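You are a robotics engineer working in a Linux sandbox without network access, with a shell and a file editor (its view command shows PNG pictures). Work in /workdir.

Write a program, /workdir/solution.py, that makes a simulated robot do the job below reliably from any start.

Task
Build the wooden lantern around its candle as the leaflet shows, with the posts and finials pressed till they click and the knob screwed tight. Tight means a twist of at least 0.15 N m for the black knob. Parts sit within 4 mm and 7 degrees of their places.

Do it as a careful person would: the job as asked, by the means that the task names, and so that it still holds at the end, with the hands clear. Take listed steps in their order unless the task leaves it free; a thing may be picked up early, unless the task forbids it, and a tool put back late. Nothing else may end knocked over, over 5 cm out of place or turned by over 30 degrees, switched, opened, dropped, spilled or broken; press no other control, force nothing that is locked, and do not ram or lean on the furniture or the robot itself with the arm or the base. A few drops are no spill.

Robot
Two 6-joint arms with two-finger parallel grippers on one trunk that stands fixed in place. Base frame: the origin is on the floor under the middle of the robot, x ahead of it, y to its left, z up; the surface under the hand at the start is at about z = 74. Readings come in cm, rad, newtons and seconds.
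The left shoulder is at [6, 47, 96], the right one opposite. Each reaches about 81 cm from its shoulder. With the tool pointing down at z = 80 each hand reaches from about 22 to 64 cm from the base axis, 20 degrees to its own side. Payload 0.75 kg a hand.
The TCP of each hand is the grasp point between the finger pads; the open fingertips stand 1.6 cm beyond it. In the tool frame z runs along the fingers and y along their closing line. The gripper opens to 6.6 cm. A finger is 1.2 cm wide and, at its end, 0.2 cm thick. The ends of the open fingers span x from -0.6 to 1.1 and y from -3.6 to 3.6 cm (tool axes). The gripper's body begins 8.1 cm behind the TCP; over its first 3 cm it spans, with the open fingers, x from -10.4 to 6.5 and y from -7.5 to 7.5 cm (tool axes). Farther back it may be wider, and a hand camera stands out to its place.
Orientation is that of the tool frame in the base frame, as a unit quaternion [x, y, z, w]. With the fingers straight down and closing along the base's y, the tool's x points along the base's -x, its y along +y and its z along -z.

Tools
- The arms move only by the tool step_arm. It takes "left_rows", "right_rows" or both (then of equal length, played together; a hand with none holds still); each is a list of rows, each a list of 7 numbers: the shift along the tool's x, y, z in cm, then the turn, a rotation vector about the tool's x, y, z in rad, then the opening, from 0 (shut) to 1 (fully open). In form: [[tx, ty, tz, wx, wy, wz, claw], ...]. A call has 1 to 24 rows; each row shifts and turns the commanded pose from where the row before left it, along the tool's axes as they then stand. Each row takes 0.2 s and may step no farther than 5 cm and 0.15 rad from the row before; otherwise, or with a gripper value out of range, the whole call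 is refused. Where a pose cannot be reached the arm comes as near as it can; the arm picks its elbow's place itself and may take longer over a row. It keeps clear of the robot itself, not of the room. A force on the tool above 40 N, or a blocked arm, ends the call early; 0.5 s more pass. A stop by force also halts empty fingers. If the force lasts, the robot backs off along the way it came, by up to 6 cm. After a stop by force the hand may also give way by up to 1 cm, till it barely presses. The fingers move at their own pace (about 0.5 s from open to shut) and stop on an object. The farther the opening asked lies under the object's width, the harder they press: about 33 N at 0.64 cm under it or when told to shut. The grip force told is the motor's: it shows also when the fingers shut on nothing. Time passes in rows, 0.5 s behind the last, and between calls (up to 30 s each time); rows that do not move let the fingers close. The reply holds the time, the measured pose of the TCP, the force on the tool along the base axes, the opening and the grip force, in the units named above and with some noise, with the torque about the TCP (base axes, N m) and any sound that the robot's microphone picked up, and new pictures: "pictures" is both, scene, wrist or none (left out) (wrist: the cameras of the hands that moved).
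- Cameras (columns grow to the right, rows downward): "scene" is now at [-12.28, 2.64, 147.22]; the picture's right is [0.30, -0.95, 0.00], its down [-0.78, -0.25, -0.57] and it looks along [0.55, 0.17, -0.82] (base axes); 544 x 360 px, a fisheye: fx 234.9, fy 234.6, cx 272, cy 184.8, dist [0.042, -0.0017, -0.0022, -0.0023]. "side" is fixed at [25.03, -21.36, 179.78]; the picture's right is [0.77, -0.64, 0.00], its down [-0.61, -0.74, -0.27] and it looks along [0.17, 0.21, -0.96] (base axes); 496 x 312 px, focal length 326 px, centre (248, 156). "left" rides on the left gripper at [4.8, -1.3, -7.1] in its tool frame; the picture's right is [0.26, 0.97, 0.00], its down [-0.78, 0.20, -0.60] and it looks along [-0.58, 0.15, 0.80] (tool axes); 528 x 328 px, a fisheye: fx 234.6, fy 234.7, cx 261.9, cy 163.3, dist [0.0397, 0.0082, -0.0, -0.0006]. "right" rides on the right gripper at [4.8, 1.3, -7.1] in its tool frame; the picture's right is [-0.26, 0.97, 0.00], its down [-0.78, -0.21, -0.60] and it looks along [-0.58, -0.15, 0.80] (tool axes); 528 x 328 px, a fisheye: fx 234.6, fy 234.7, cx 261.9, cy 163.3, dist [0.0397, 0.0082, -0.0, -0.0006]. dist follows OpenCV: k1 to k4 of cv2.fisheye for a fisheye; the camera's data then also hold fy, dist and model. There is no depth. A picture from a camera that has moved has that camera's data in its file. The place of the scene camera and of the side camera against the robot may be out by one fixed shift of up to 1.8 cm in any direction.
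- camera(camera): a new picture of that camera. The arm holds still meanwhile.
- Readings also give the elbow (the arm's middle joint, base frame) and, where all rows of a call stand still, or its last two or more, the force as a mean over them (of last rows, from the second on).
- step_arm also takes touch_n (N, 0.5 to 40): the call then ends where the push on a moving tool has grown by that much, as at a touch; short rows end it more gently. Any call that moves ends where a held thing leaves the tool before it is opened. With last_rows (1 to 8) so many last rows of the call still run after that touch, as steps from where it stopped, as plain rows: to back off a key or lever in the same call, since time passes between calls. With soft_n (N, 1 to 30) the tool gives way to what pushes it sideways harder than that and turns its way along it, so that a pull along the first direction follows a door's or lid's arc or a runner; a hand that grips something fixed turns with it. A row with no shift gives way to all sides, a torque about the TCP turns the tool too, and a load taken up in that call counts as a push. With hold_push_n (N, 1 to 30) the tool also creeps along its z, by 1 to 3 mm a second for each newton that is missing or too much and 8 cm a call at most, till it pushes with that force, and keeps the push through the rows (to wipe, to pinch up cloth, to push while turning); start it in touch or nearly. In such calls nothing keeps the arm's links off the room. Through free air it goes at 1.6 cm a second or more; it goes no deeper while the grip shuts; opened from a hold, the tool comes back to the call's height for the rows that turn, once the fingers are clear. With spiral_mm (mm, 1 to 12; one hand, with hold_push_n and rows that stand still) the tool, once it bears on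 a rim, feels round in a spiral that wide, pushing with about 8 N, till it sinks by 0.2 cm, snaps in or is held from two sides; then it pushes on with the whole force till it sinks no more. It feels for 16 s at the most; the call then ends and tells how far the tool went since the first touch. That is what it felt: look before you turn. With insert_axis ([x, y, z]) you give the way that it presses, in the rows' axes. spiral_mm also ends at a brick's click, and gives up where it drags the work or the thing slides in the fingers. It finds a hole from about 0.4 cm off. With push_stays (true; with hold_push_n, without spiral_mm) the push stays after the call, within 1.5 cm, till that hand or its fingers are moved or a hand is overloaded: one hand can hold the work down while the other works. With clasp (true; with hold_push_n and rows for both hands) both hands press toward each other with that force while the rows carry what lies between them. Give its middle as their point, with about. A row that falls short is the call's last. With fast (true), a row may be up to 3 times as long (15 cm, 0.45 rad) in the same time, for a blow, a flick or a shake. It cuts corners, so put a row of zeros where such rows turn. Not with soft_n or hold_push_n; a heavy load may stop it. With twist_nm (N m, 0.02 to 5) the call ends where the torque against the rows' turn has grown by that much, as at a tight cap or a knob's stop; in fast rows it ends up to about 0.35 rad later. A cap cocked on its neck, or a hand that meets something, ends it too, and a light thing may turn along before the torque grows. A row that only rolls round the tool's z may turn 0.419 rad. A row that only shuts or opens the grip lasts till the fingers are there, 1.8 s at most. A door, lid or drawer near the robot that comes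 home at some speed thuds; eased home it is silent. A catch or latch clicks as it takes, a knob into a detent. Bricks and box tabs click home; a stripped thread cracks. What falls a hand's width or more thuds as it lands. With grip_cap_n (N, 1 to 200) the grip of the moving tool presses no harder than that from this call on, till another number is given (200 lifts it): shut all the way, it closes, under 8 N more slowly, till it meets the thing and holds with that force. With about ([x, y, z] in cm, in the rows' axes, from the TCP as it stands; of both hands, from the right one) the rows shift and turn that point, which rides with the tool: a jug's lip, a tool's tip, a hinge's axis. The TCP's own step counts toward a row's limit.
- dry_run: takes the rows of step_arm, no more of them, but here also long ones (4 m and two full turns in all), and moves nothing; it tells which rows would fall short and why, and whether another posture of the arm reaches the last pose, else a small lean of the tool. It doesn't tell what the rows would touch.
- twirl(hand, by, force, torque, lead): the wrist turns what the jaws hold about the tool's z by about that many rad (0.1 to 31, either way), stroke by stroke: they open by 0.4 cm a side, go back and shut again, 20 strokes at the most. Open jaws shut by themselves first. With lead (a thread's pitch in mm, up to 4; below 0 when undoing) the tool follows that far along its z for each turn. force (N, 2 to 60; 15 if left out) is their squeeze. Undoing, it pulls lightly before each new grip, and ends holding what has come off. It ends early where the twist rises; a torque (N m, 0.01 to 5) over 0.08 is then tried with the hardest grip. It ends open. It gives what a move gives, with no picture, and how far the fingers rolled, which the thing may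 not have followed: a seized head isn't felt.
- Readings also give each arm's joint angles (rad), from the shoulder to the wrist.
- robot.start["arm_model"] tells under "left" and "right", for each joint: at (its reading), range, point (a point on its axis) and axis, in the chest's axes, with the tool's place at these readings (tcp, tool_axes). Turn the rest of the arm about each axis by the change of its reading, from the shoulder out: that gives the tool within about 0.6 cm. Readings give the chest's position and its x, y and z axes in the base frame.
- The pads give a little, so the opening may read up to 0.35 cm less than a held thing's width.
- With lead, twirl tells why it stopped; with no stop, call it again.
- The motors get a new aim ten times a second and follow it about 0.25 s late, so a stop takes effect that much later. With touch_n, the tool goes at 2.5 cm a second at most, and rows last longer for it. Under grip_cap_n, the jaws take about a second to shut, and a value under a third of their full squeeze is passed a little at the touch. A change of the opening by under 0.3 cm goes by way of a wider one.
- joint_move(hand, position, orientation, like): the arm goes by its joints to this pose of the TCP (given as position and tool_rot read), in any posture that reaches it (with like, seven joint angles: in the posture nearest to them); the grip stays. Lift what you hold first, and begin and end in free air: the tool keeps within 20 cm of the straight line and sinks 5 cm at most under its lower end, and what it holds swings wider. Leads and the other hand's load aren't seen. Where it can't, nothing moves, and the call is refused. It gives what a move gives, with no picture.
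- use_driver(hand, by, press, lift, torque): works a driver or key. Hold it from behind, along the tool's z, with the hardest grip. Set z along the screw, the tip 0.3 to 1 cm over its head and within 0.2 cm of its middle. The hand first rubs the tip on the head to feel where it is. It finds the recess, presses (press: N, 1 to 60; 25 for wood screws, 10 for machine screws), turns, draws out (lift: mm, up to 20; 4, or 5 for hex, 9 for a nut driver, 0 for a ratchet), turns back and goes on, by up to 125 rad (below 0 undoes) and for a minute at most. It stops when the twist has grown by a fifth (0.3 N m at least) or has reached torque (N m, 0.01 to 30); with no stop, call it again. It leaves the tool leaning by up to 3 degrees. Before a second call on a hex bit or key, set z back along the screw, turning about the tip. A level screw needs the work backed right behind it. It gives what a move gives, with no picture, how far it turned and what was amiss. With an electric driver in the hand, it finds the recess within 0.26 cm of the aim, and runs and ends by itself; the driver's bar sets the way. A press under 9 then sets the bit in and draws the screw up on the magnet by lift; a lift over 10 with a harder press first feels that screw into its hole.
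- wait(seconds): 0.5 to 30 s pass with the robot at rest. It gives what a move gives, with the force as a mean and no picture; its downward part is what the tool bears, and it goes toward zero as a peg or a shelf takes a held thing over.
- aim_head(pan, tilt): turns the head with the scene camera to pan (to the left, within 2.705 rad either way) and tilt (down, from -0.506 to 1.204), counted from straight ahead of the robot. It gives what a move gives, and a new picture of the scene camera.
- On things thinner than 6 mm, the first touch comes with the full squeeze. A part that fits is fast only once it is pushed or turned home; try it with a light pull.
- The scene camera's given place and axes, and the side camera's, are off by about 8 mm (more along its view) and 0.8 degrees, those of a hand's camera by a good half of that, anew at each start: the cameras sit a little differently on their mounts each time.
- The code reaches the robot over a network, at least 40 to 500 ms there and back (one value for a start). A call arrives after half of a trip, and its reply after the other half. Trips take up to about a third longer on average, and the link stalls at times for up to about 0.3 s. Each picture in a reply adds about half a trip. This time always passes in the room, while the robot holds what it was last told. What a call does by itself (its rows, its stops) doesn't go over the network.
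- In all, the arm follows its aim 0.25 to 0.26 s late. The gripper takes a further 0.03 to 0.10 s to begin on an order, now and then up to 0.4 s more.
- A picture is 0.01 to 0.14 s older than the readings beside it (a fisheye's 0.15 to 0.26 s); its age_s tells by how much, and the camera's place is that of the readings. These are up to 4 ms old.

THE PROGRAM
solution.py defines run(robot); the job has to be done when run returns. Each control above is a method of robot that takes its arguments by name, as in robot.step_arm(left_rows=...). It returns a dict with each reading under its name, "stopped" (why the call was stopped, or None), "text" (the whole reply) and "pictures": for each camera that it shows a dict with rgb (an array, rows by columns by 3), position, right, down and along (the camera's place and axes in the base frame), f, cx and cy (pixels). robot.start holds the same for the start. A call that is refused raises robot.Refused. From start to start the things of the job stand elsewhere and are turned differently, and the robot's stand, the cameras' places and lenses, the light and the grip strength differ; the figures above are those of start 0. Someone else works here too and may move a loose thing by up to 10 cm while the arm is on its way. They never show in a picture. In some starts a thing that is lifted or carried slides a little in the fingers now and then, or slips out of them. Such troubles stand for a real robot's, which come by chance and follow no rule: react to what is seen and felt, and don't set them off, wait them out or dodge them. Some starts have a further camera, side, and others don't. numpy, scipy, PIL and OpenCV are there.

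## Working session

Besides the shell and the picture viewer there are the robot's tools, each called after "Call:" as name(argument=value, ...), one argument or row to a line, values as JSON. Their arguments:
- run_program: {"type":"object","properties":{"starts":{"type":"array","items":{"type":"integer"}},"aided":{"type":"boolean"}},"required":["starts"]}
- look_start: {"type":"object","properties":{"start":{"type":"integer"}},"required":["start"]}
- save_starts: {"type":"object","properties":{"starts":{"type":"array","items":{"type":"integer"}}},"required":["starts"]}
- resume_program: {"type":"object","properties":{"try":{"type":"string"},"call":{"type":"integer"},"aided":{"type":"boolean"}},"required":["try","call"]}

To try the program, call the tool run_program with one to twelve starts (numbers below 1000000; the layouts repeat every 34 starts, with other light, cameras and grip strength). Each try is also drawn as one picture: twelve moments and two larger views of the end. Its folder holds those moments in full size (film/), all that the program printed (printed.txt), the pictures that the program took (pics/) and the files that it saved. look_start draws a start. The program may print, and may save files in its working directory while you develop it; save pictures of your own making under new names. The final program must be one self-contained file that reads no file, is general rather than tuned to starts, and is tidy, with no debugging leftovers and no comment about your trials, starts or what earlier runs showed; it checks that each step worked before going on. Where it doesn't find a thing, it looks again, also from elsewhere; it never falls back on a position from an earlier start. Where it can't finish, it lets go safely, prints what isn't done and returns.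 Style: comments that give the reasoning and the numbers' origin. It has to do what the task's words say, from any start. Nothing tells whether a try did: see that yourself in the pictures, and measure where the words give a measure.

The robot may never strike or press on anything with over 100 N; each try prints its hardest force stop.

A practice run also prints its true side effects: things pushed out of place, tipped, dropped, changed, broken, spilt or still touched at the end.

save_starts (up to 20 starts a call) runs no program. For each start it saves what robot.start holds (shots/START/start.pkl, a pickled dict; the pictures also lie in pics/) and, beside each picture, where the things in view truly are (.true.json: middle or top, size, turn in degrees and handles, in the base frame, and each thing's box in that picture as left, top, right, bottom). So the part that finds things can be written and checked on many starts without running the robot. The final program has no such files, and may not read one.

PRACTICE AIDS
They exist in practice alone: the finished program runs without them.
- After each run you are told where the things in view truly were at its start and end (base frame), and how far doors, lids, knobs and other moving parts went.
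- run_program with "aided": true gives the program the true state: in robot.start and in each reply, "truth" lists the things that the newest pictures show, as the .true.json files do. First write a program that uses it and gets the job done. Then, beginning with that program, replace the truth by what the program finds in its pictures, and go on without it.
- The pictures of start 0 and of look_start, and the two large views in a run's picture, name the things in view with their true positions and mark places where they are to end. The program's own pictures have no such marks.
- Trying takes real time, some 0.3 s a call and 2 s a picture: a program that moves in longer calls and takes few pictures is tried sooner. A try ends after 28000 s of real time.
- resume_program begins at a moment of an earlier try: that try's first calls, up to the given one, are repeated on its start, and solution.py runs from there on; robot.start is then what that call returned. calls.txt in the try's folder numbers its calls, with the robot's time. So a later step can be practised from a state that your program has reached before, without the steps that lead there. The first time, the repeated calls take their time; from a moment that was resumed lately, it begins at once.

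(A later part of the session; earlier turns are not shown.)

```bash
cd /workdir; cat src/i_job.py
```

```text
# ---------------------------------------------------------------- building

class Fitter:
    """Takes single parts and puts them in their seats."""
    TWIST = 0.18   # N m as the motors read it: the task's 0.15, and 0.03 for the last joint's own friction
    PITCH = 0.125   # of the screw
    FREE_TURN = 32   # rad; the knob's thread is some 0.8 cm or 40 rad long

    def __init__(self, bench):
        self.bench, self.world = bench, bench.world
        self.errand = None   # the plan at work, and where its part was taken
        self.misled = []   # the places from which the part at hand was watched in vain

    def watch(self, plan):
        """Brings the other hand to where it sees the seat and is out of the way."""
        hand, bench, shape, seat = plan.hand, self.bench, plan.part.shape, plan.seat
        watcher, put, top = bench.other(hand), plan.goal @ plan.hold, seat.gates[0]
        poses = [shifted(put, height * UP) for height in (0, top + 1, top + 5)]
        poses += [T @ pose(-back * UP) for T in (put, plan.grasp()) for back in (0, 9)]
        poses += [put @ spin for spin in turns(8) if seat.screwed]
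        solids = [hand.solids(hand.posture(T)) for T in poses]
        keep_off = sum(solids, hand.solids() + [(shape, shifted(plan.goal, height * UP)) for height in (0, top + 3)])
        if seat.owner is not None:
            # The part's lower end and all round it, seen across the view of the hand's own camera.
            points = carry(plan.goal, [*box_corners((top + 0.7) * UP, np.array([*shape.half[:2] - 0.2, 0.6])),
                                       *box_corners(top * UP, np.array([*shape.half[:2] + 0.7, 2.5]))])
            if seat.kind == 'roof':   # it hides the whole lantern from the hand's own camera
                points = np.vstack([points, *2 * [carry(bench.base.pose(), box_corners(5.5 * UP, np.array([6.4, 6.4, 3])))]])
            screens = solids[1][::2] + [(finger_bodies(GRIPS[seat.kind][2]), shifted(put, top * UP))]
            screens += [(part.shape, part.pose()) for part in self.world.things if part.under(bench.base)]
            with contextlib.suppress(Trouble):   # the hand's own camera can do without it
                return bench.travel(watcher, bench.viewpoint(watcher, points, 0.55, keep_off, screens, put[:3, 1], self.misled))
        if Router(watcher, Room(keep_off), watcher.balls()).gap(watcher.q) < 4:
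            bench.park(watcher)

    def expect(self, hand, part):
        """Makes sure that a part is still there; one that is in the lantern can only have moved with that."""
        thing = self.bench.base if part.under(self.bench.base) else part
        picture = self.bench.look(hand)
        share, worth = picture.shows(thing)
        if share < 0.35 and worth > 8:
            raise Missing(thing)
        return picture

    def stand_off(self, plan):
        """Brings the hand as far behind its grasp as reach and room allow: the camera then has the best view."""
        hand, bench, away = plan.hand, self.bench, back_off(plan.part.kind)
        room, best = Room(bench.placed([plan.part]) + bench.other(hand).solids()), None
        for back in np.linspace(away, 11, 5):
            T = plan.grasp() @ pose(-back * UP)
            if not np.isfinite(strain(hand.posture(T))) or room.gap(T, bulk(hand.OPEN)) < 0.7:
                break
            best = T
        if best is None:
            best = plan.grasp() @ pose(-away * UP)
            hand.open(plan.openings[0])
        bench.travel(hand, hand.joints(best))

    def approach(self, plan):
        """Brings the open fingers round the part, looking on the way: someone may have moved it."""
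        hand, part = plan.hand, plan.part
        self.stand_off(plan)
        part.loosen(self.bench.finder.doubt(part.kind, 0.1 if part.parent else 0.2))
        pictures = [self.expect(hand, part)]
        hand.open(hand.OPEN if plan.lean[1, 2] else plan.openings[0])
        hand.move(plan.grasp() @ pose(-(back_off(part.kind) - 1) * UP), step=1.6, tries=1)
        pictures.append(self.expect(hand, part))
        if part.kind == 'finial' and part.parent is None and self.bench.finder.tumbled(part, pictures):
            raise Trouble('the finial lies on its side' if lies(part.pose()) else 'the finial stands after all')
        for tries in range(4):
            hand.move(plan.grasp(), step=0.8, tries=1)
            self.bench.look(hand)
            miss = (inverse(plan.grasp()) @ hand.pose())[:3, 3]
            if (abs(miss) < [0.15, 0.15, 0.12]).all() or tries > 1 and miss[2] > -0.3 * tries:
                return
            if miss[2] < -0.7:   # a finger has landed on something beside the part
                hand.move(plan.grasp() @ pose((miss[2] - 0.7) * UP), tries=1)
                hand.open(opening(part.kind, cramped=True))
        raise Trouble(f'the fingers do not get round the {part.kind}')

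    def take(self, plan):
        hand, part = plan.hand, plan.part
        self.approach(plan)
        self.bench.heard.clear()
        if part.kind in ('finial', 'knob', 'bead'):   # fingers that strike a rounded part can squeeze it upwards
            hand.open(0, squeeze=6)
        hand.open(0)
        before = inverse(hand.pose()) @ part.pose() @ plan.lean
        if not hand.grips(part):
            print(f'The fingers closed to {hand.gap} cm on the {part.kind}.')
            raise Missing(part)
        # The pads centre the part between them and turn it flat against them.
        grip = carry(before, GRIPS[part.kind][0] * UP)
        square = turn(cross(before[:3, :3] @ plan.hold[:3, 1], np.array([0.0, 1, 0])))
        part.put(pose(grip * [1, 0, 1], square) @ pose(-grip) @ before, np.zeros(6), hand.fingers)
        part.loosen([0.06, 0.03, 0.06, 0.006, 0.015, 0.01], about=grip)
        hand.held = part

    def lift(self, hand, seat):
        """Raises the held part straight up, till it is clear of the seat if it is in that."""
        part = hand.held
        depth = max(seat.gates[0] - seat.height(part), 0) if seat.owner is not None and seat.aside(part) < 2 else 0
        clear = shifted(hand.pose(), max(depth + headroom(part.kind) + 0.2, 2.5) * UP)
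        hand.follow(hand.line(clear, 0.5, needed=0.7), free=False)
        self.bench.look(hand)

    def jolt(self, hand):
        """A touch may have moved the part in the fingers, or the base on the table."""
        along = 0.02 if hand.held.kind == 'post' else 0.06   # a post's height is felt, and pictures would only blur it
        hand.held.loosen([0.04, 0.02, along, 0.008, 0.02, 0.008], about=TIP / 2)
        self.bench.base.loosen(spread(0.15, 0.002, 0.0002, 0.015))

    def check(self, hand, seat, touched=False):
        """Looks at the part and its seat from both hands."""
        bench = self.bench
        if touched:
            self.jolt(hand)
        shares, worths = np.transpose([bench.look(either).shows(bench.base) for either in (hand, bench.other(hand))])
        if seat.owner.kind != 'rack' and worths.max() > 30 and shares[worths > 30].max() < 0.3:
            raise Missing(bench.base)

    def snapped(self, seat):
        return seat.clicks and self.bench.clicked()

    def feel(self, hand, seat):
        """Finds how far a post has slid in the fingers, by a touch beside its hole; its long edges do not show that.

        Friction alone can hold the arm up by 0.5 cm, so a touch that comes early must be a firm one.
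        """
        part, gate = hand.held, seat.gates[0]
        beside = 0.55 * unit((seat.pose() - seat.owner.pose())[:3, 3] * [1, 1, 0])
        hand.hover(shifted(seat.over(part, gate + 1.7), beside) @ inverse(part.local()), 0)
        for _ in range(5):
            held_up = hand.sink(0.7, 0.25)
            if held_up > (0.3 if seat.height(part) < gate + 0.4 else 0.8):
                break
        slid = seat.height(part) - gate - 0.1   # by that much the hand trails when it touches
        hand.sink(-held_up - 0.6, 0.4)
        if abs(slid) > 0.25:
            part.nominal = shifted(part.nominal, -slid * hand.pose()[2, :3])
        self.jolt(hand)

    def caught(self, hand, seat):
        """Tells by a light pull whether the thread has taken the knob unawares, as it does if that slides in the fingers.

        The roof then comes along, half way up the posts' pins, and stays put in the hand's picture.
        """
        if not seat.screwed or seat.aside(hand.held) > 1 or seat.height(hand.held) > seat.gates[0] + 1:
            return False
        q, before = hand.q, self.world.place(self.bench.look(hand), seat.owner)
        hand.sink((hand.pose(hand.meant) - hand.pose())[2, 3] - 0.45, 0.25)
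        after = self.world.place(self.bench.look(hand), seat.owner)
        risen = (hand.pose() - hand.pose(q))[2, 3]
        if risen < 0.2 or norm(after - before) > 0.4 * risen:
            return False
        hand.sink(0.45, 0.25)
        return True

    def enter(self, hand, seat, gate):
        """Brings the part's lower end through the gate, the height at which it can catch.

        The fits leave about as much room as the arm's scatter, and a part that is dragged over a
        rim only swings in the fingers. So it is aimed in free air and tried with a light touch,
        till it goes in. Where it lands on the rim tells how to aim the next time.
        """
        part, touched, blocked, aim, chance = hand.held, False, 0, np.zeros(6), np.random.default_rng(0)
        depth = 0.5 if part.kind == 'panel' else min(0.35, gate)   # the posts' grooves are flared for 0.2 cm
        for tries in range(30):
            if tries and self.caught(hand, seat):
                return
            free = hand.hover(nudged(seat.over(part, gate + (0.2 if tries else 0.3)), aim) @ inverse(part.local()), tries)
            blocked += not free
            if self.snapped(seat):
                return
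            if blocked > 2:
                break
            if free and seat.aside(part, aim) > 0.15 and tries % 3 < 2 and not touched:
                continue
            if not free and part.kind == 'post':
                self.feel(hand, seat)
            elif not free:
                part.loosen([0.2, 0.02, 0.3, 0.008, 0.04, 0.008], about=TIP / 2)
            self.check(hand, seat, touched or not free)
            touched = free and seat.aside(part, aim) < min(0.08 + 0.01 * tries, 0.2)
            if touched:
                held_up = hand.sink(seat.height(part) - gate + depth - (hand.pose() - hand.pose(hand.meant))[2, 3], 0.15)
                if held_up > 0.3 * depth and part.kind == 'panel':   # shaken, it slides down the flare
                    held_up = hand.wiggle(0.18)
                if held_up > 0.3 * depth:
                    self.check(hand, seat, touched)
                if seat.height(part) < gate - 0.5 * depth or self.snapped(seat) or seat.screwed and seat.aside(part) < 0.12:
                    return
                # A part that catches though it looks right is seen wrongly by a little; the aim then roams.
                roam = chance.normal(0, min(0.008 * tries, 0.07), 6) * [1, 1, 0, 0, 0, 0.1]
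                aim = np.clip(0.85 * aim - 0.5 * seat.miss(part) + roam, -0.15, 0.15)
        self.misled.append(self.bench.other(hand).camera.pose()[:3, 3])
        raise Trouble(f'the {part.kind} does not go in')

    def lower(self, hand, seat, height):
        """Goes down to this height over the seat in short steps; tells whether nothing held the part up.

        A sound between two calls is lost, so the arm comes fully to rest where a click is due.
        """
        for step in itertools.chain((0.7, 1.0), itertools.repeat(1.5)):
            left = seat.height(hand.held) - height - (hand.pose() - hand.pose(hand.meant))[2, 3]
            if hand.sink(np.clip(left, 0.01, step), 0.3, 5 if seat.clicks else 1) > 0.65:
                return False
            if left < step or self.snapped(seat):
                return True

    def insert(self, hand, seat, short):
        """Brings the held part down into the seat, all but the last short bit.

        Once it is well past the last place where it could catch, its own weight would do the rest.
        """
        part = hand.held
        gates = [gate for gate in seat.gates if gate < seat.height(part) + 0.2]
        for _ in range(6):
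            if gates:
                self.enter(hand, seat, gates.pop(0))
            clear = self.snapped(seat) or self.lower(hand, seat, gates[0] + 0.3 if gates else -0.45 if seat.clicks else short - 0.2)
            pressed = seat.clicks and seat.height(part) < seat.slack
            if self.snapped(seat) or pressed and self.click(hand):
                return
            self.check(hand, seat, touched=True)
            height = seat.height(part)
            if height < short + seat.slack and pressed == seat.clicks:
                return
            gates = [gate for gate in seat.gates if gate < height + 0.5]
            if not clear and not (gates and gates[0] > height - 0.3):
                gates.insert(0, height)
        raise Trouble(f'the {part.kind} sticks')

    def click(self, hand):
        """Presses ever harder till the click is heard. The fingers slide along a part from about 24 N."""
        for force in (4, 9, 15):
            if not self.bench.clicked():
                hand.press(force)
        return self.bench.clicked()

    def screw(self, plan):
        """Turns the knob down its thread and tight.

        A stroke moves the last joint alone, so that the lantern is not dragged about; a tilted tool
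        takes short strokes. Fingers that slip round the knob walk off it, so it is turned in one
        go only while it is surely far from the thread's end.
        """
        hand, knob, seat = plan.hand, plan.part, plan.seat
        free, height = 0, seat.height(knob)
        if not seat.has(knob):
            self.enter(hand, seat, seat.gates[0])
            free, height = self.FREE_TURN, seat.gates[0]
            while seat.height(knob) > height + 0.02 and hand.sink(0.25, 0.25) < 0.8:
                pass   # friction alone can hold the arm up, and the thread only takes a knob that rests on it
        first, last = np.clip(hand.q[5], -1.7, 1.7) + np.array([-0.9, 0.9]) if plan.grip.tilt else (-2.6, 2.6)
        axes = hand.pose(np.append(hand.joints(seat.over(knob, 0) @ plan.hold, hand.q)[:5], first))[:3, :3]
        hold = pose(GRIPS['knob'][0] * UP - axes @ ((TIP[2] - GRIPS['knob'][1]) * UP), axes)
        self.leave(plan, height)
        for stroke in range(int(80 / (last - first))):
            angle, tight = last - hand.q[5], False
            free -= angle
            gently = free < 0 or seat.height(knob) < 0.25
            if stroke:
                hand.open(0, squeeze=200 if gently else 12)
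                if not hand.grips(knob):
                    raise Trouble('the knob is not between the fingers')
            if stroke or gently:
                hand.sink(0.45 if gently else 0.27, 0.3)
            if gently:
                tight = self.tighten(hand, last)
< truncated lines 273-290 >
...        return

    def tighten(self, hand, last):
        """Turns the knob bit by bit up to the last joint's reading last; tells whether it has got tight.

        The thread ends abruptly, and the full grip then slips at about 0.3 N m. A running thread
        reads up to 0.1 N m, and each reading scatters by 0.03, so four in a row are taken.
        """
        twists = []
        while hand.meant[5] < last + 0.3 * bool(twists) - 0.05 and len(twists) < 7:
            hand.roll(hand.meant[5] + 0.05 if twists else min(hand.meant[5] + 0.4, last), free=False)
            twists = twists + [hand.twist] if hand.twist > 0.12 else []
            if len(twists) > 3 and np.mean(twists[-4:]) > self.TWIST + 0.03 * (len(twists) < 7):
                return True
        return False

    def leave(self, plan, height):
        """From now on the part belongs to the seat's owner or to the table."""
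        part, seat, bench = plan.part, plan.seat, self.bench
        plan.hand.held = None
        if seat.owner is None:
            part.put(nudged(seat.over(part, 0), seat.miss(part)), bench.finder.doubt(part.kind, 0.2))
        else:
            part.put(inverse(seat.frame()) @ seat.over(part, height), spread(0.04, 0.1, 0.006, 0.02), seat.owner)
            bench.base.loosen(spread(0.15, 0.002, 0.0002, 0.05 if seat.screwed else 0.015))

    def release(self, plan, height=0.0):
        plan.hand.open(plan.openings[1])
        self.leave(plan, height)

    def withdraw(self, plan):
        hand = plan.hand
        hand.follow(hand.line(hand.pose() @ pose(-back_off(plan.part.kind) * UP), 1.0, needed=0.6))
        self.bench.open_wide(hand)

    def confirm(self, hand, part):
        """Makes sure that a part is where it was left."""
        hands = [hand, self.bench.other(hand)] if part.parent else [hand]
        for _ in range(2):
            sights = [self.bench.look(either).sights[part] for either in hands]
            if max(sight.share for sight in sights) > 0.45 or sum(sight.worth.sum() for sight in sights) < 8:
                return
            part.loosen(spread(0.3, 0.4 if part.parent else 0, 0.03, 0.1))
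        raise Missing(part)

    def put(self, plan):
        """Brings the held part into the seat and leaves it there."""
        hand, part, seat, bench = plan.hand, plan.part, plan.seat, self.bench
        carried = not seat.has(part)
        if carried:
            over = shifted(plan.goal, (seat.gates[0] + headroom(part.kind)) * UP)
            bench.travel(hand, hand.joints(over @ inverse(part.local())))
            part.loosen([0.1, 0.02, 0.1, 0.004, 0.03, 0.006], about=TIP / 2)
        if seat.owner is None:
            bench.look(hand)
            hand.move(seat.over(part, 0.6) @ inverse(part.local()), step=0.6, tries=2)
            self.lower(hand, seat, -0.2)
        else:
            self.check(hand, seat)
            if carried and part.kind == 'post':
                self.feel(hand, seat)
            if seat.screwed:
                self.screw(plan)
            else:
                self.insert(hand, seat, plan.grip.short)
            if carried and part.kind == 'post' and seat.clicks and not bench.clicked():
                raise Trouble('the post stays silent, and would fall if it stood beside its hole')
        self.release(plan)
        self.withdraw(plan)
        if carried and not self.snapped(seat):
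            self.confirm(hand, part)

    def begin(self, plan):
        """Takes the part; returns the place that it is taken from."""
        part = plan.part
        self.watch(plan)
        racked = part.parent is not None and part.parent.kind == 'rack'
        origin = Seat(part.kind, part.parent, part.local(), [TENON]) if racked else Seat(part.kind, None, part.pose())
        self.errand = plan, plan.seat if plan.seat.has(part) else origin
        self.take(plan)
        return self.errand[1]

    def transfer(self, plan):
        origin = self.begin(plan)
        if origin is not plan.seat:
            self.lift(plan.hand, origin)
        self.put(plan)
        self.errand, self.misled = None, []

    def slide(self, plan, poses):
        """Slides the base along the poses. Its peg is too short to carry it safely, so it is only just lifted."""
        hand = plan.hand
        self.begin(plan)
        path = [hand.q]
        for T in poses:
            path += hand.line(shifted(T, 0.3 * UP) @ inverse(plan.part.local()), 1.0, path[-1], slow=False)
        hand.follow(path[1:], free=False)
        self.lower(hand, plan.seat, -0.1)
        self.release(plan)
        self.withdraw(plan)
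        self.confirm(hand, plan.part)
        self.errand = None

    def put_back(self, plan, origin):
        self.lift(plan.hand, origin if origin.aside(plan.part) < 2 else plan.seat)
        plan.hand.reckon()
        plan.seat, plan.goal = origin, origin.pose()
        plan.openings = plan.openings[:1] * 2
        self.put(plan)

    def set_down(self, plan, origin):
        """Lets go where the hand is, once the part rests on something.

        A part that has slipped out over its seat or its slot has most likely dropped into that.
        """
        hand, part = plan.hand, plan.part
        if hand.gap > 0.2 and not self.snapped(plan.seat) and part.kind != 'base':
            with contextlib.suppress(Trouble):
                while hand.sink(0.6, 0.3) < 0.45:
                    pass
        below = part.pose()[:3, 3] * [1, 1, 0]
        floor = Seat(part.kind, None, pose(below + (TABLE if part.kind == 'base' else self.bench.finder.floor_at(below)) * UP))
        plan.seat = next((seat for seat in (plan.seat, origin) if seat.owner is not None and seat.aside(part) < 0.7), floor)
        self.release(plan, np.clip(plan.seat.height(part), 0, plan.seat.gates[0]) * plan.seat.screwed)

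    def recover(self, patient):
        """After a trouble, leaves the hand open and in free air. With patience, what it holds goes back to where it was."""
        plan, origin = self.errand
        hand, part = plan.hand, plan.part
        held, home = hand.held is part, self.snapped(plan.seat)
        stays = home or part.kind == 'base' or origin is plan.seat
        if held and patient and hand.grips(part) and not (stays or self.caught(hand, plan.seat)):
            self.put_back(plan, origin)
            self.errand = None
            return
        if held:
            self.set_down(plan, origin)
        hand.open(max(plan.openings[0], hand.gap))
        if norm(hand.pose()[:3, 3] - part.middle()) < part.shape.radius + 4:
            with contextlib.suppress(Trouble):
                self.withdraw(plan)
        hand.reckon()
        self.errand = None
        if held and not home:
            self.confirm(hand, part)


class Builder:
    """Does the leaflet's steps in their order."""
    TRIES = 6

    def __init__(self, robot):
        self.bench = Bench(robot)
        self.world, self.planner, self.fitter = self.bench.world, Planner(self.bench), Fitter(self.bench)
        self.todo = ['survey', 'base'] + ORDER
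        self.fitted, self.site = [], None
        self.astray, self.doubted = [], []   # things that are not where they were thought to be, and those that once were not
        self.clues = {}   # for a kind that is missing, the place to look at first

    def loose(self, *kinds):
        return [thing for thing in self.world.of(*kinds) if thing not in self.fitted]

    def unknown(self):
        return [kind for kind in dict.fromkeys(LOOSE) for _ in range(self.todo.count(kind) - len(self.loose(kind)))]

    def catch_up(self):
        """Looks for all that has gone astray, so that nothing unknown lies in the way of the next move."""
        bench = self.bench
        while self.astray:
            thing = self.astray[0]
            if thing.kind == 'base':
                bench.find_again(thing)
            elif thing.kind in LOOSE:
                self.world.things.remove(thing)
                self.look_round(thing.kind, thing.middle())
                if thing.parent is not None and thing not in self.doubted and thing.kind in self.unknown():
                    self.world.things.append(thing)   # the fingers will tell if it is in its seat
            elif thing.parent is None or thing in self.doubted:
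                self.world.things.remove(thing)
            elif not thing.under(bench.base):   # it may have moved with its rack's tray
                bench.find_again(thing.parent.parent)
            self.doubted.append(self.astray.pop(0))
        while self.clues:
            self.look_round(*self.clues.popitem())

    def look_round(self, kind, place):
        self.bench.search(self.unknown(), np.array([*place[:2], TABLE + 1]), [], 6, [kind])

    def seek(self, kind):
        """Makes sure that the parts of a kind that are still needed are known; at least one must be."""
        self.bench.search(self.unknown(), None, [], 4 if self.loose(kind) else 10, [kind])
        if kind in LOOSE and not self.loose(kind):
            # It may have been moved to a place that was well seen at first, or been taken for another part of its colour.
            self.bench.surveyed = 0
            for part in self.loose(*(other for other in LOOSE if Finder.LOOKS[other][0] == Finder.LOOKS[kind][0])):
                self.world.things.remove(part)
                self.clues[part.kind] = part.middle()
            self.catch_up()
        if not self.loose(kind):
            raise Trouble(f'the {kind} is not to be found')

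    def pairs(self, kind, base, roof=None):
        """The loose parts of a kind, each with a free seat.

        Racks are emptied from the front and seats are filled from the back: nothing then blocks reach or view.
        """
        side = SHOULDER['right' if kind == 'finial' else 'left']
        seats = [seat for seat in seats_for(kind, base, roof) if not any(seat.has(part) for part in self.fitted if part.kind == kind)]
        begun = [(part, seat) for part in self.loose(kind) for seat in seats if seat.has(part)]
        parts = sorted(self.loose(kind), key=lambda part: (lies(part.pose()), norm(part.pose()[:3, 3] - SHOULDER['left'])))
        return begun or list(zip(parts, sorted(seats, key=lambda seat: -norm(seat.pose()[:3, 3] - side))))

    def carry_out(self, plan):
        if plan.part.kind == 'roof':   # it may have hidden something
            self.clues.update({kind: plan.part.middle() for kind in self.unknown()})
        self.fitter.transfer(plan)

    def make_room(self, part, seat, taken):
        """Sets a part aside if it lies on ground that is taken, or will be hard to bring to its seat when its turn comes."""
        before, base = set(ORDER[:ORDER.index(part.kind)]), Seat('base', None, self.site)
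        lantern = [(SHAPES[kind], seat.pose()) for kind in sorted(before) for seat in seats_for(kind, base)] + [(SHAPES['base'], self.site)]
        for _ in range(3):
            plan = self.planner.plan(part, seat, self.bench.placed([part, *self.world.of('base', *before)]) + lantern, taken)
            if plan is None:
                return
            self.carry_out(plan)

    def clear(self, way):
        """Makes the end of the base's way the site, and room for both."""
        self.site = way[-1]
        site, taken, cleared = Seat('base', None, self.site), Room([(SHAPES['base'], T) for T in way]), []
        while pairs := [pair for kind in dict.fromkeys(LOOSE) for pair in self.pairs(kind, site) if pair[0] not in cleared]:
            # Tall things go first, and what lies in the way before what only has to change hands.
            part, seat = min(pairs, key=lambda pair: (self.planner.clear_of(pair[0].kind, pair[0].pose(), taken), -pair[0].shape.height))
            self.make_room(part, seat, taken)
            self.catch_up()
            cleared.append(part)

    def move_base(self):
        base = self.bench.base
        self.clear(self.planner.slide(base.pose(), self.planner.site(base)))
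        for slides in itertools.count():
            if apart(base.pose(), self.site) < 2:
                return
            if slides == 3:
                raise Trouble('the base does not come along')
            way = self.planner.slide(base.pose(), self.site)
            plan = self.planner.plan(base, Seat('base', None, self.site), via=[(0, T) for T in way[2:-2]])
            self.fitter.slide(plan, way[:1 + np.argmin([apart(T, plan.goal) for T in way])])

    def add(self, kind):
        if not self.fitted and apart(self.bench.base.pose(), self.site) > 3:
            self.move_base()
        elif norm((self.bench.base.pose() - self.site)[:3, 3]) > 2:   # with its peg covered, it stays where it has got to
            self.clear([self.bench.base.pose()])
        self.seek(kind)
        part, seat = self.pairs(kind, self.bench.base, next((part for part in self.fitted if part.kind == 'roof'), None))[0]
        again = seat.has(part)
        for _ in range(0 if again and self.fitter.snapped(seat) else 4):
            plan = self.planner.plan(part, seat)
            self.carry_out(plan)
            if plan.seat is seat:
                break
        if seat.height(part) > seat.slack or seat.aside(part) > 0.4:   # the task's 4 mm
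            raise Trouble(f'the {kind} is not quite in its place')
        # A part that is down and stays silent when it is pressed a second time has clicked unheard.
        if seat.clicks and not self.bench.clicked() and not (again and not self.bench.heard):
            raise Trouble(f'the {kind} has not clicked')
        self.bench.heard.clear()
        part.put(inverse(seat.frame()) @ seat.over(part, 0), spread(0.04, 0.01, 0.004, 0.02), seat.owner)
        self.fitted.append(part)

    def step(self, name):
        self.catch_up()
        if name == 'survey':
            self.bench.survey()
        elif name == 'base':
            self.move_base()
        else:
            self.add(name)

    def attempt(self, action, *arguments):
        """Tells whether the action went through; if not, prints why."""
        try:
            action(*arguments)
            return True
        except (Trouble, np.linalg.LinAlgError) as trouble:
            print(f'Trouble: {trouble}')
            if isinstance(trouble, Missing) and trouble.thing not in self.astray:
                self.astray.append(trouble.thing)
            return False

    def build(self):
        failures = 0
        while self.todo and failures < self.TRIES:
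            failures += 1
            if self.attempt(self.step, self.todo[0]):
                self.todo, failures = self.todo[1:], 0
            for patient in (True, True, False, False):
                if self.fitter.errand:
                    self.attempt(self.fitter.recover, patient)
        for hand in self.bench.hands.values():
            self.attempt(self.bench.park, hand)
        print('Not done: ' + ', '.join(self.todo) if self.todo else 'The lantern is built.')


def run(robot):
    Builder(robot).build()
```

```bash
cd /workdir; export OMP_NUM_THREADS=1; sed -n 270,293p src/i_job.py; cat see.py | head -50; timeout 100 python see.py 163:030 594 597 600 601 603 604 609 610 612 613 615 616
```

```text
                hand.sink(0.45 if gently else 0.27, 0.3)
            if gently:
                tight = self.tighten(hand, last)
            else:
                hand.roll(last, free=False)
            self.release(plan, 0 if tight else max(seat.height(knob) - self.PITCH * angle / (2 * np.pi), 0))
            if tight:
                return
            hand.roll(first)
            self.centre(plan, hold, stroke)
        raise Trouble('the knob does not get tight')

    def centre(self, plan, hold, stroke):
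        """Brings the open fingers round the knob on its screw, to about a millimetre."""
        hand, knob, seat = plan.hand, plan.part, plan.seat
        for tries in range(4):
            hand.hover(shifted(hold, seat.over(knob, seat.height(knob))[:3, 3]), stroke + tries)
            if tries == 0:
                self.check(hand, seat)
            if norm((shifted(hold, knob.pose()[:3, 3]) - hand.pose())[:3, 3] * [1, 1, 0.4]) < 0.09 + 0.02 * tries:
                return

    def tighten(self, hand, last):
        """Turns the knob bit by bit up to the last joint's reading last; tells whether it has got tight.
# see.py START[:RUN] call call ... [--raw] [--crop=x0,y0,x1,y1] [--sc=2] [--cols=2]: pictures with the fitted edges
import sys,pickle,glob,os,cv2,numpy as np
from PIL import Image
from tools import sheet
def rd(a):
    s,_,n=a.partition(':'); return sorted(glob.glob(f'/workdir/runs/{"%03d"%int(n) if n else "*"}_start{s}'))[-1]
def stream(f):
    f=open(f,'rb'); out=[]
    while True:
        try: out.append(pickle.load(f))
        except Exception: return out
def first(d):
    l=open(d+'/log.txt').readline(); return int(l[1:].split()[0])*('=====' in l)
def pics(d):
    L=stream(d+'/log.pkl'); n0=first(d); out={}
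    for c in('left','right','scene','side'):
        F=sorted(glob.glob(f'{d}/pics/*_{c}.png'),key=lambda f:int(os.path.basename(f).split('_')[0])); use=[k for k,e in enumerate(L) if c in e[2]['pictures']]
        for k,f in zip(use[::-1],F[::-1]): out.setdefault(n0+k,{})[c]=f
    return L,n0,out
if __name__=='__main__':
    o=dict(a[2:].partition('=')[::2] for a in sys.argv if a.startswith('--')); A=[a for a in sys.argv[1:] if not a.startswith('--')]
    ims=[]; lab=[]; sc=float(o.get('sc',1.5))
    for a in A:
        if a[0]=='s' or a is A[0]: d=rd(a.lstrip('s')); L,n0,P=pics(d); D={e[0]:e for e in stream(d+'/dots.pkl')}; continue
        n=int(a); f=list(P[n].values())[0]; im=np.array(Image.open(f).convert('RGB')); h,w=im.shape[:2]
        if 'gamma' in o: im=(255*(im/255)**float(o['gamma'])).astype(np.uint8)
        im=cv2.resize(im,None,fx=sc,fy=sc,interpolation=cv2.INTER_CUBIC)
        if n in D and 'raw' not in o:
            free=np.unpackbits(D[n][3])[:h*w].reshape(h,w); cs,_=cv2.findContours(cv2.resize(free,None,fx=sc,fy=sc,interpolation=0),cv2.RETR_LIST,cv2.CHAIN_APPROX_SIMPLE); cv2.drawContours(im,cs,-1,(90,90,255),1)
            for u,v,g in D[n][2]: cv2.circle(im,(int(((u+.5)*sc-.5)*16),int(((v+.5)*sc-.5)*16)),14,(0,255,255) if g else (255,0,0),-1,cv2.LINE_AA,4)
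        if 'crop' in o: x0,y0,x1,y1=(int(float(v)*sc) for v in o['crop'].split(',')); im=im[y0:y1,x0:x1]
        ims.append(im); lab.append(n)
    sheet(ims,int(o.get('cols',2)),'/workdir/v/a.png',1,lab)
```

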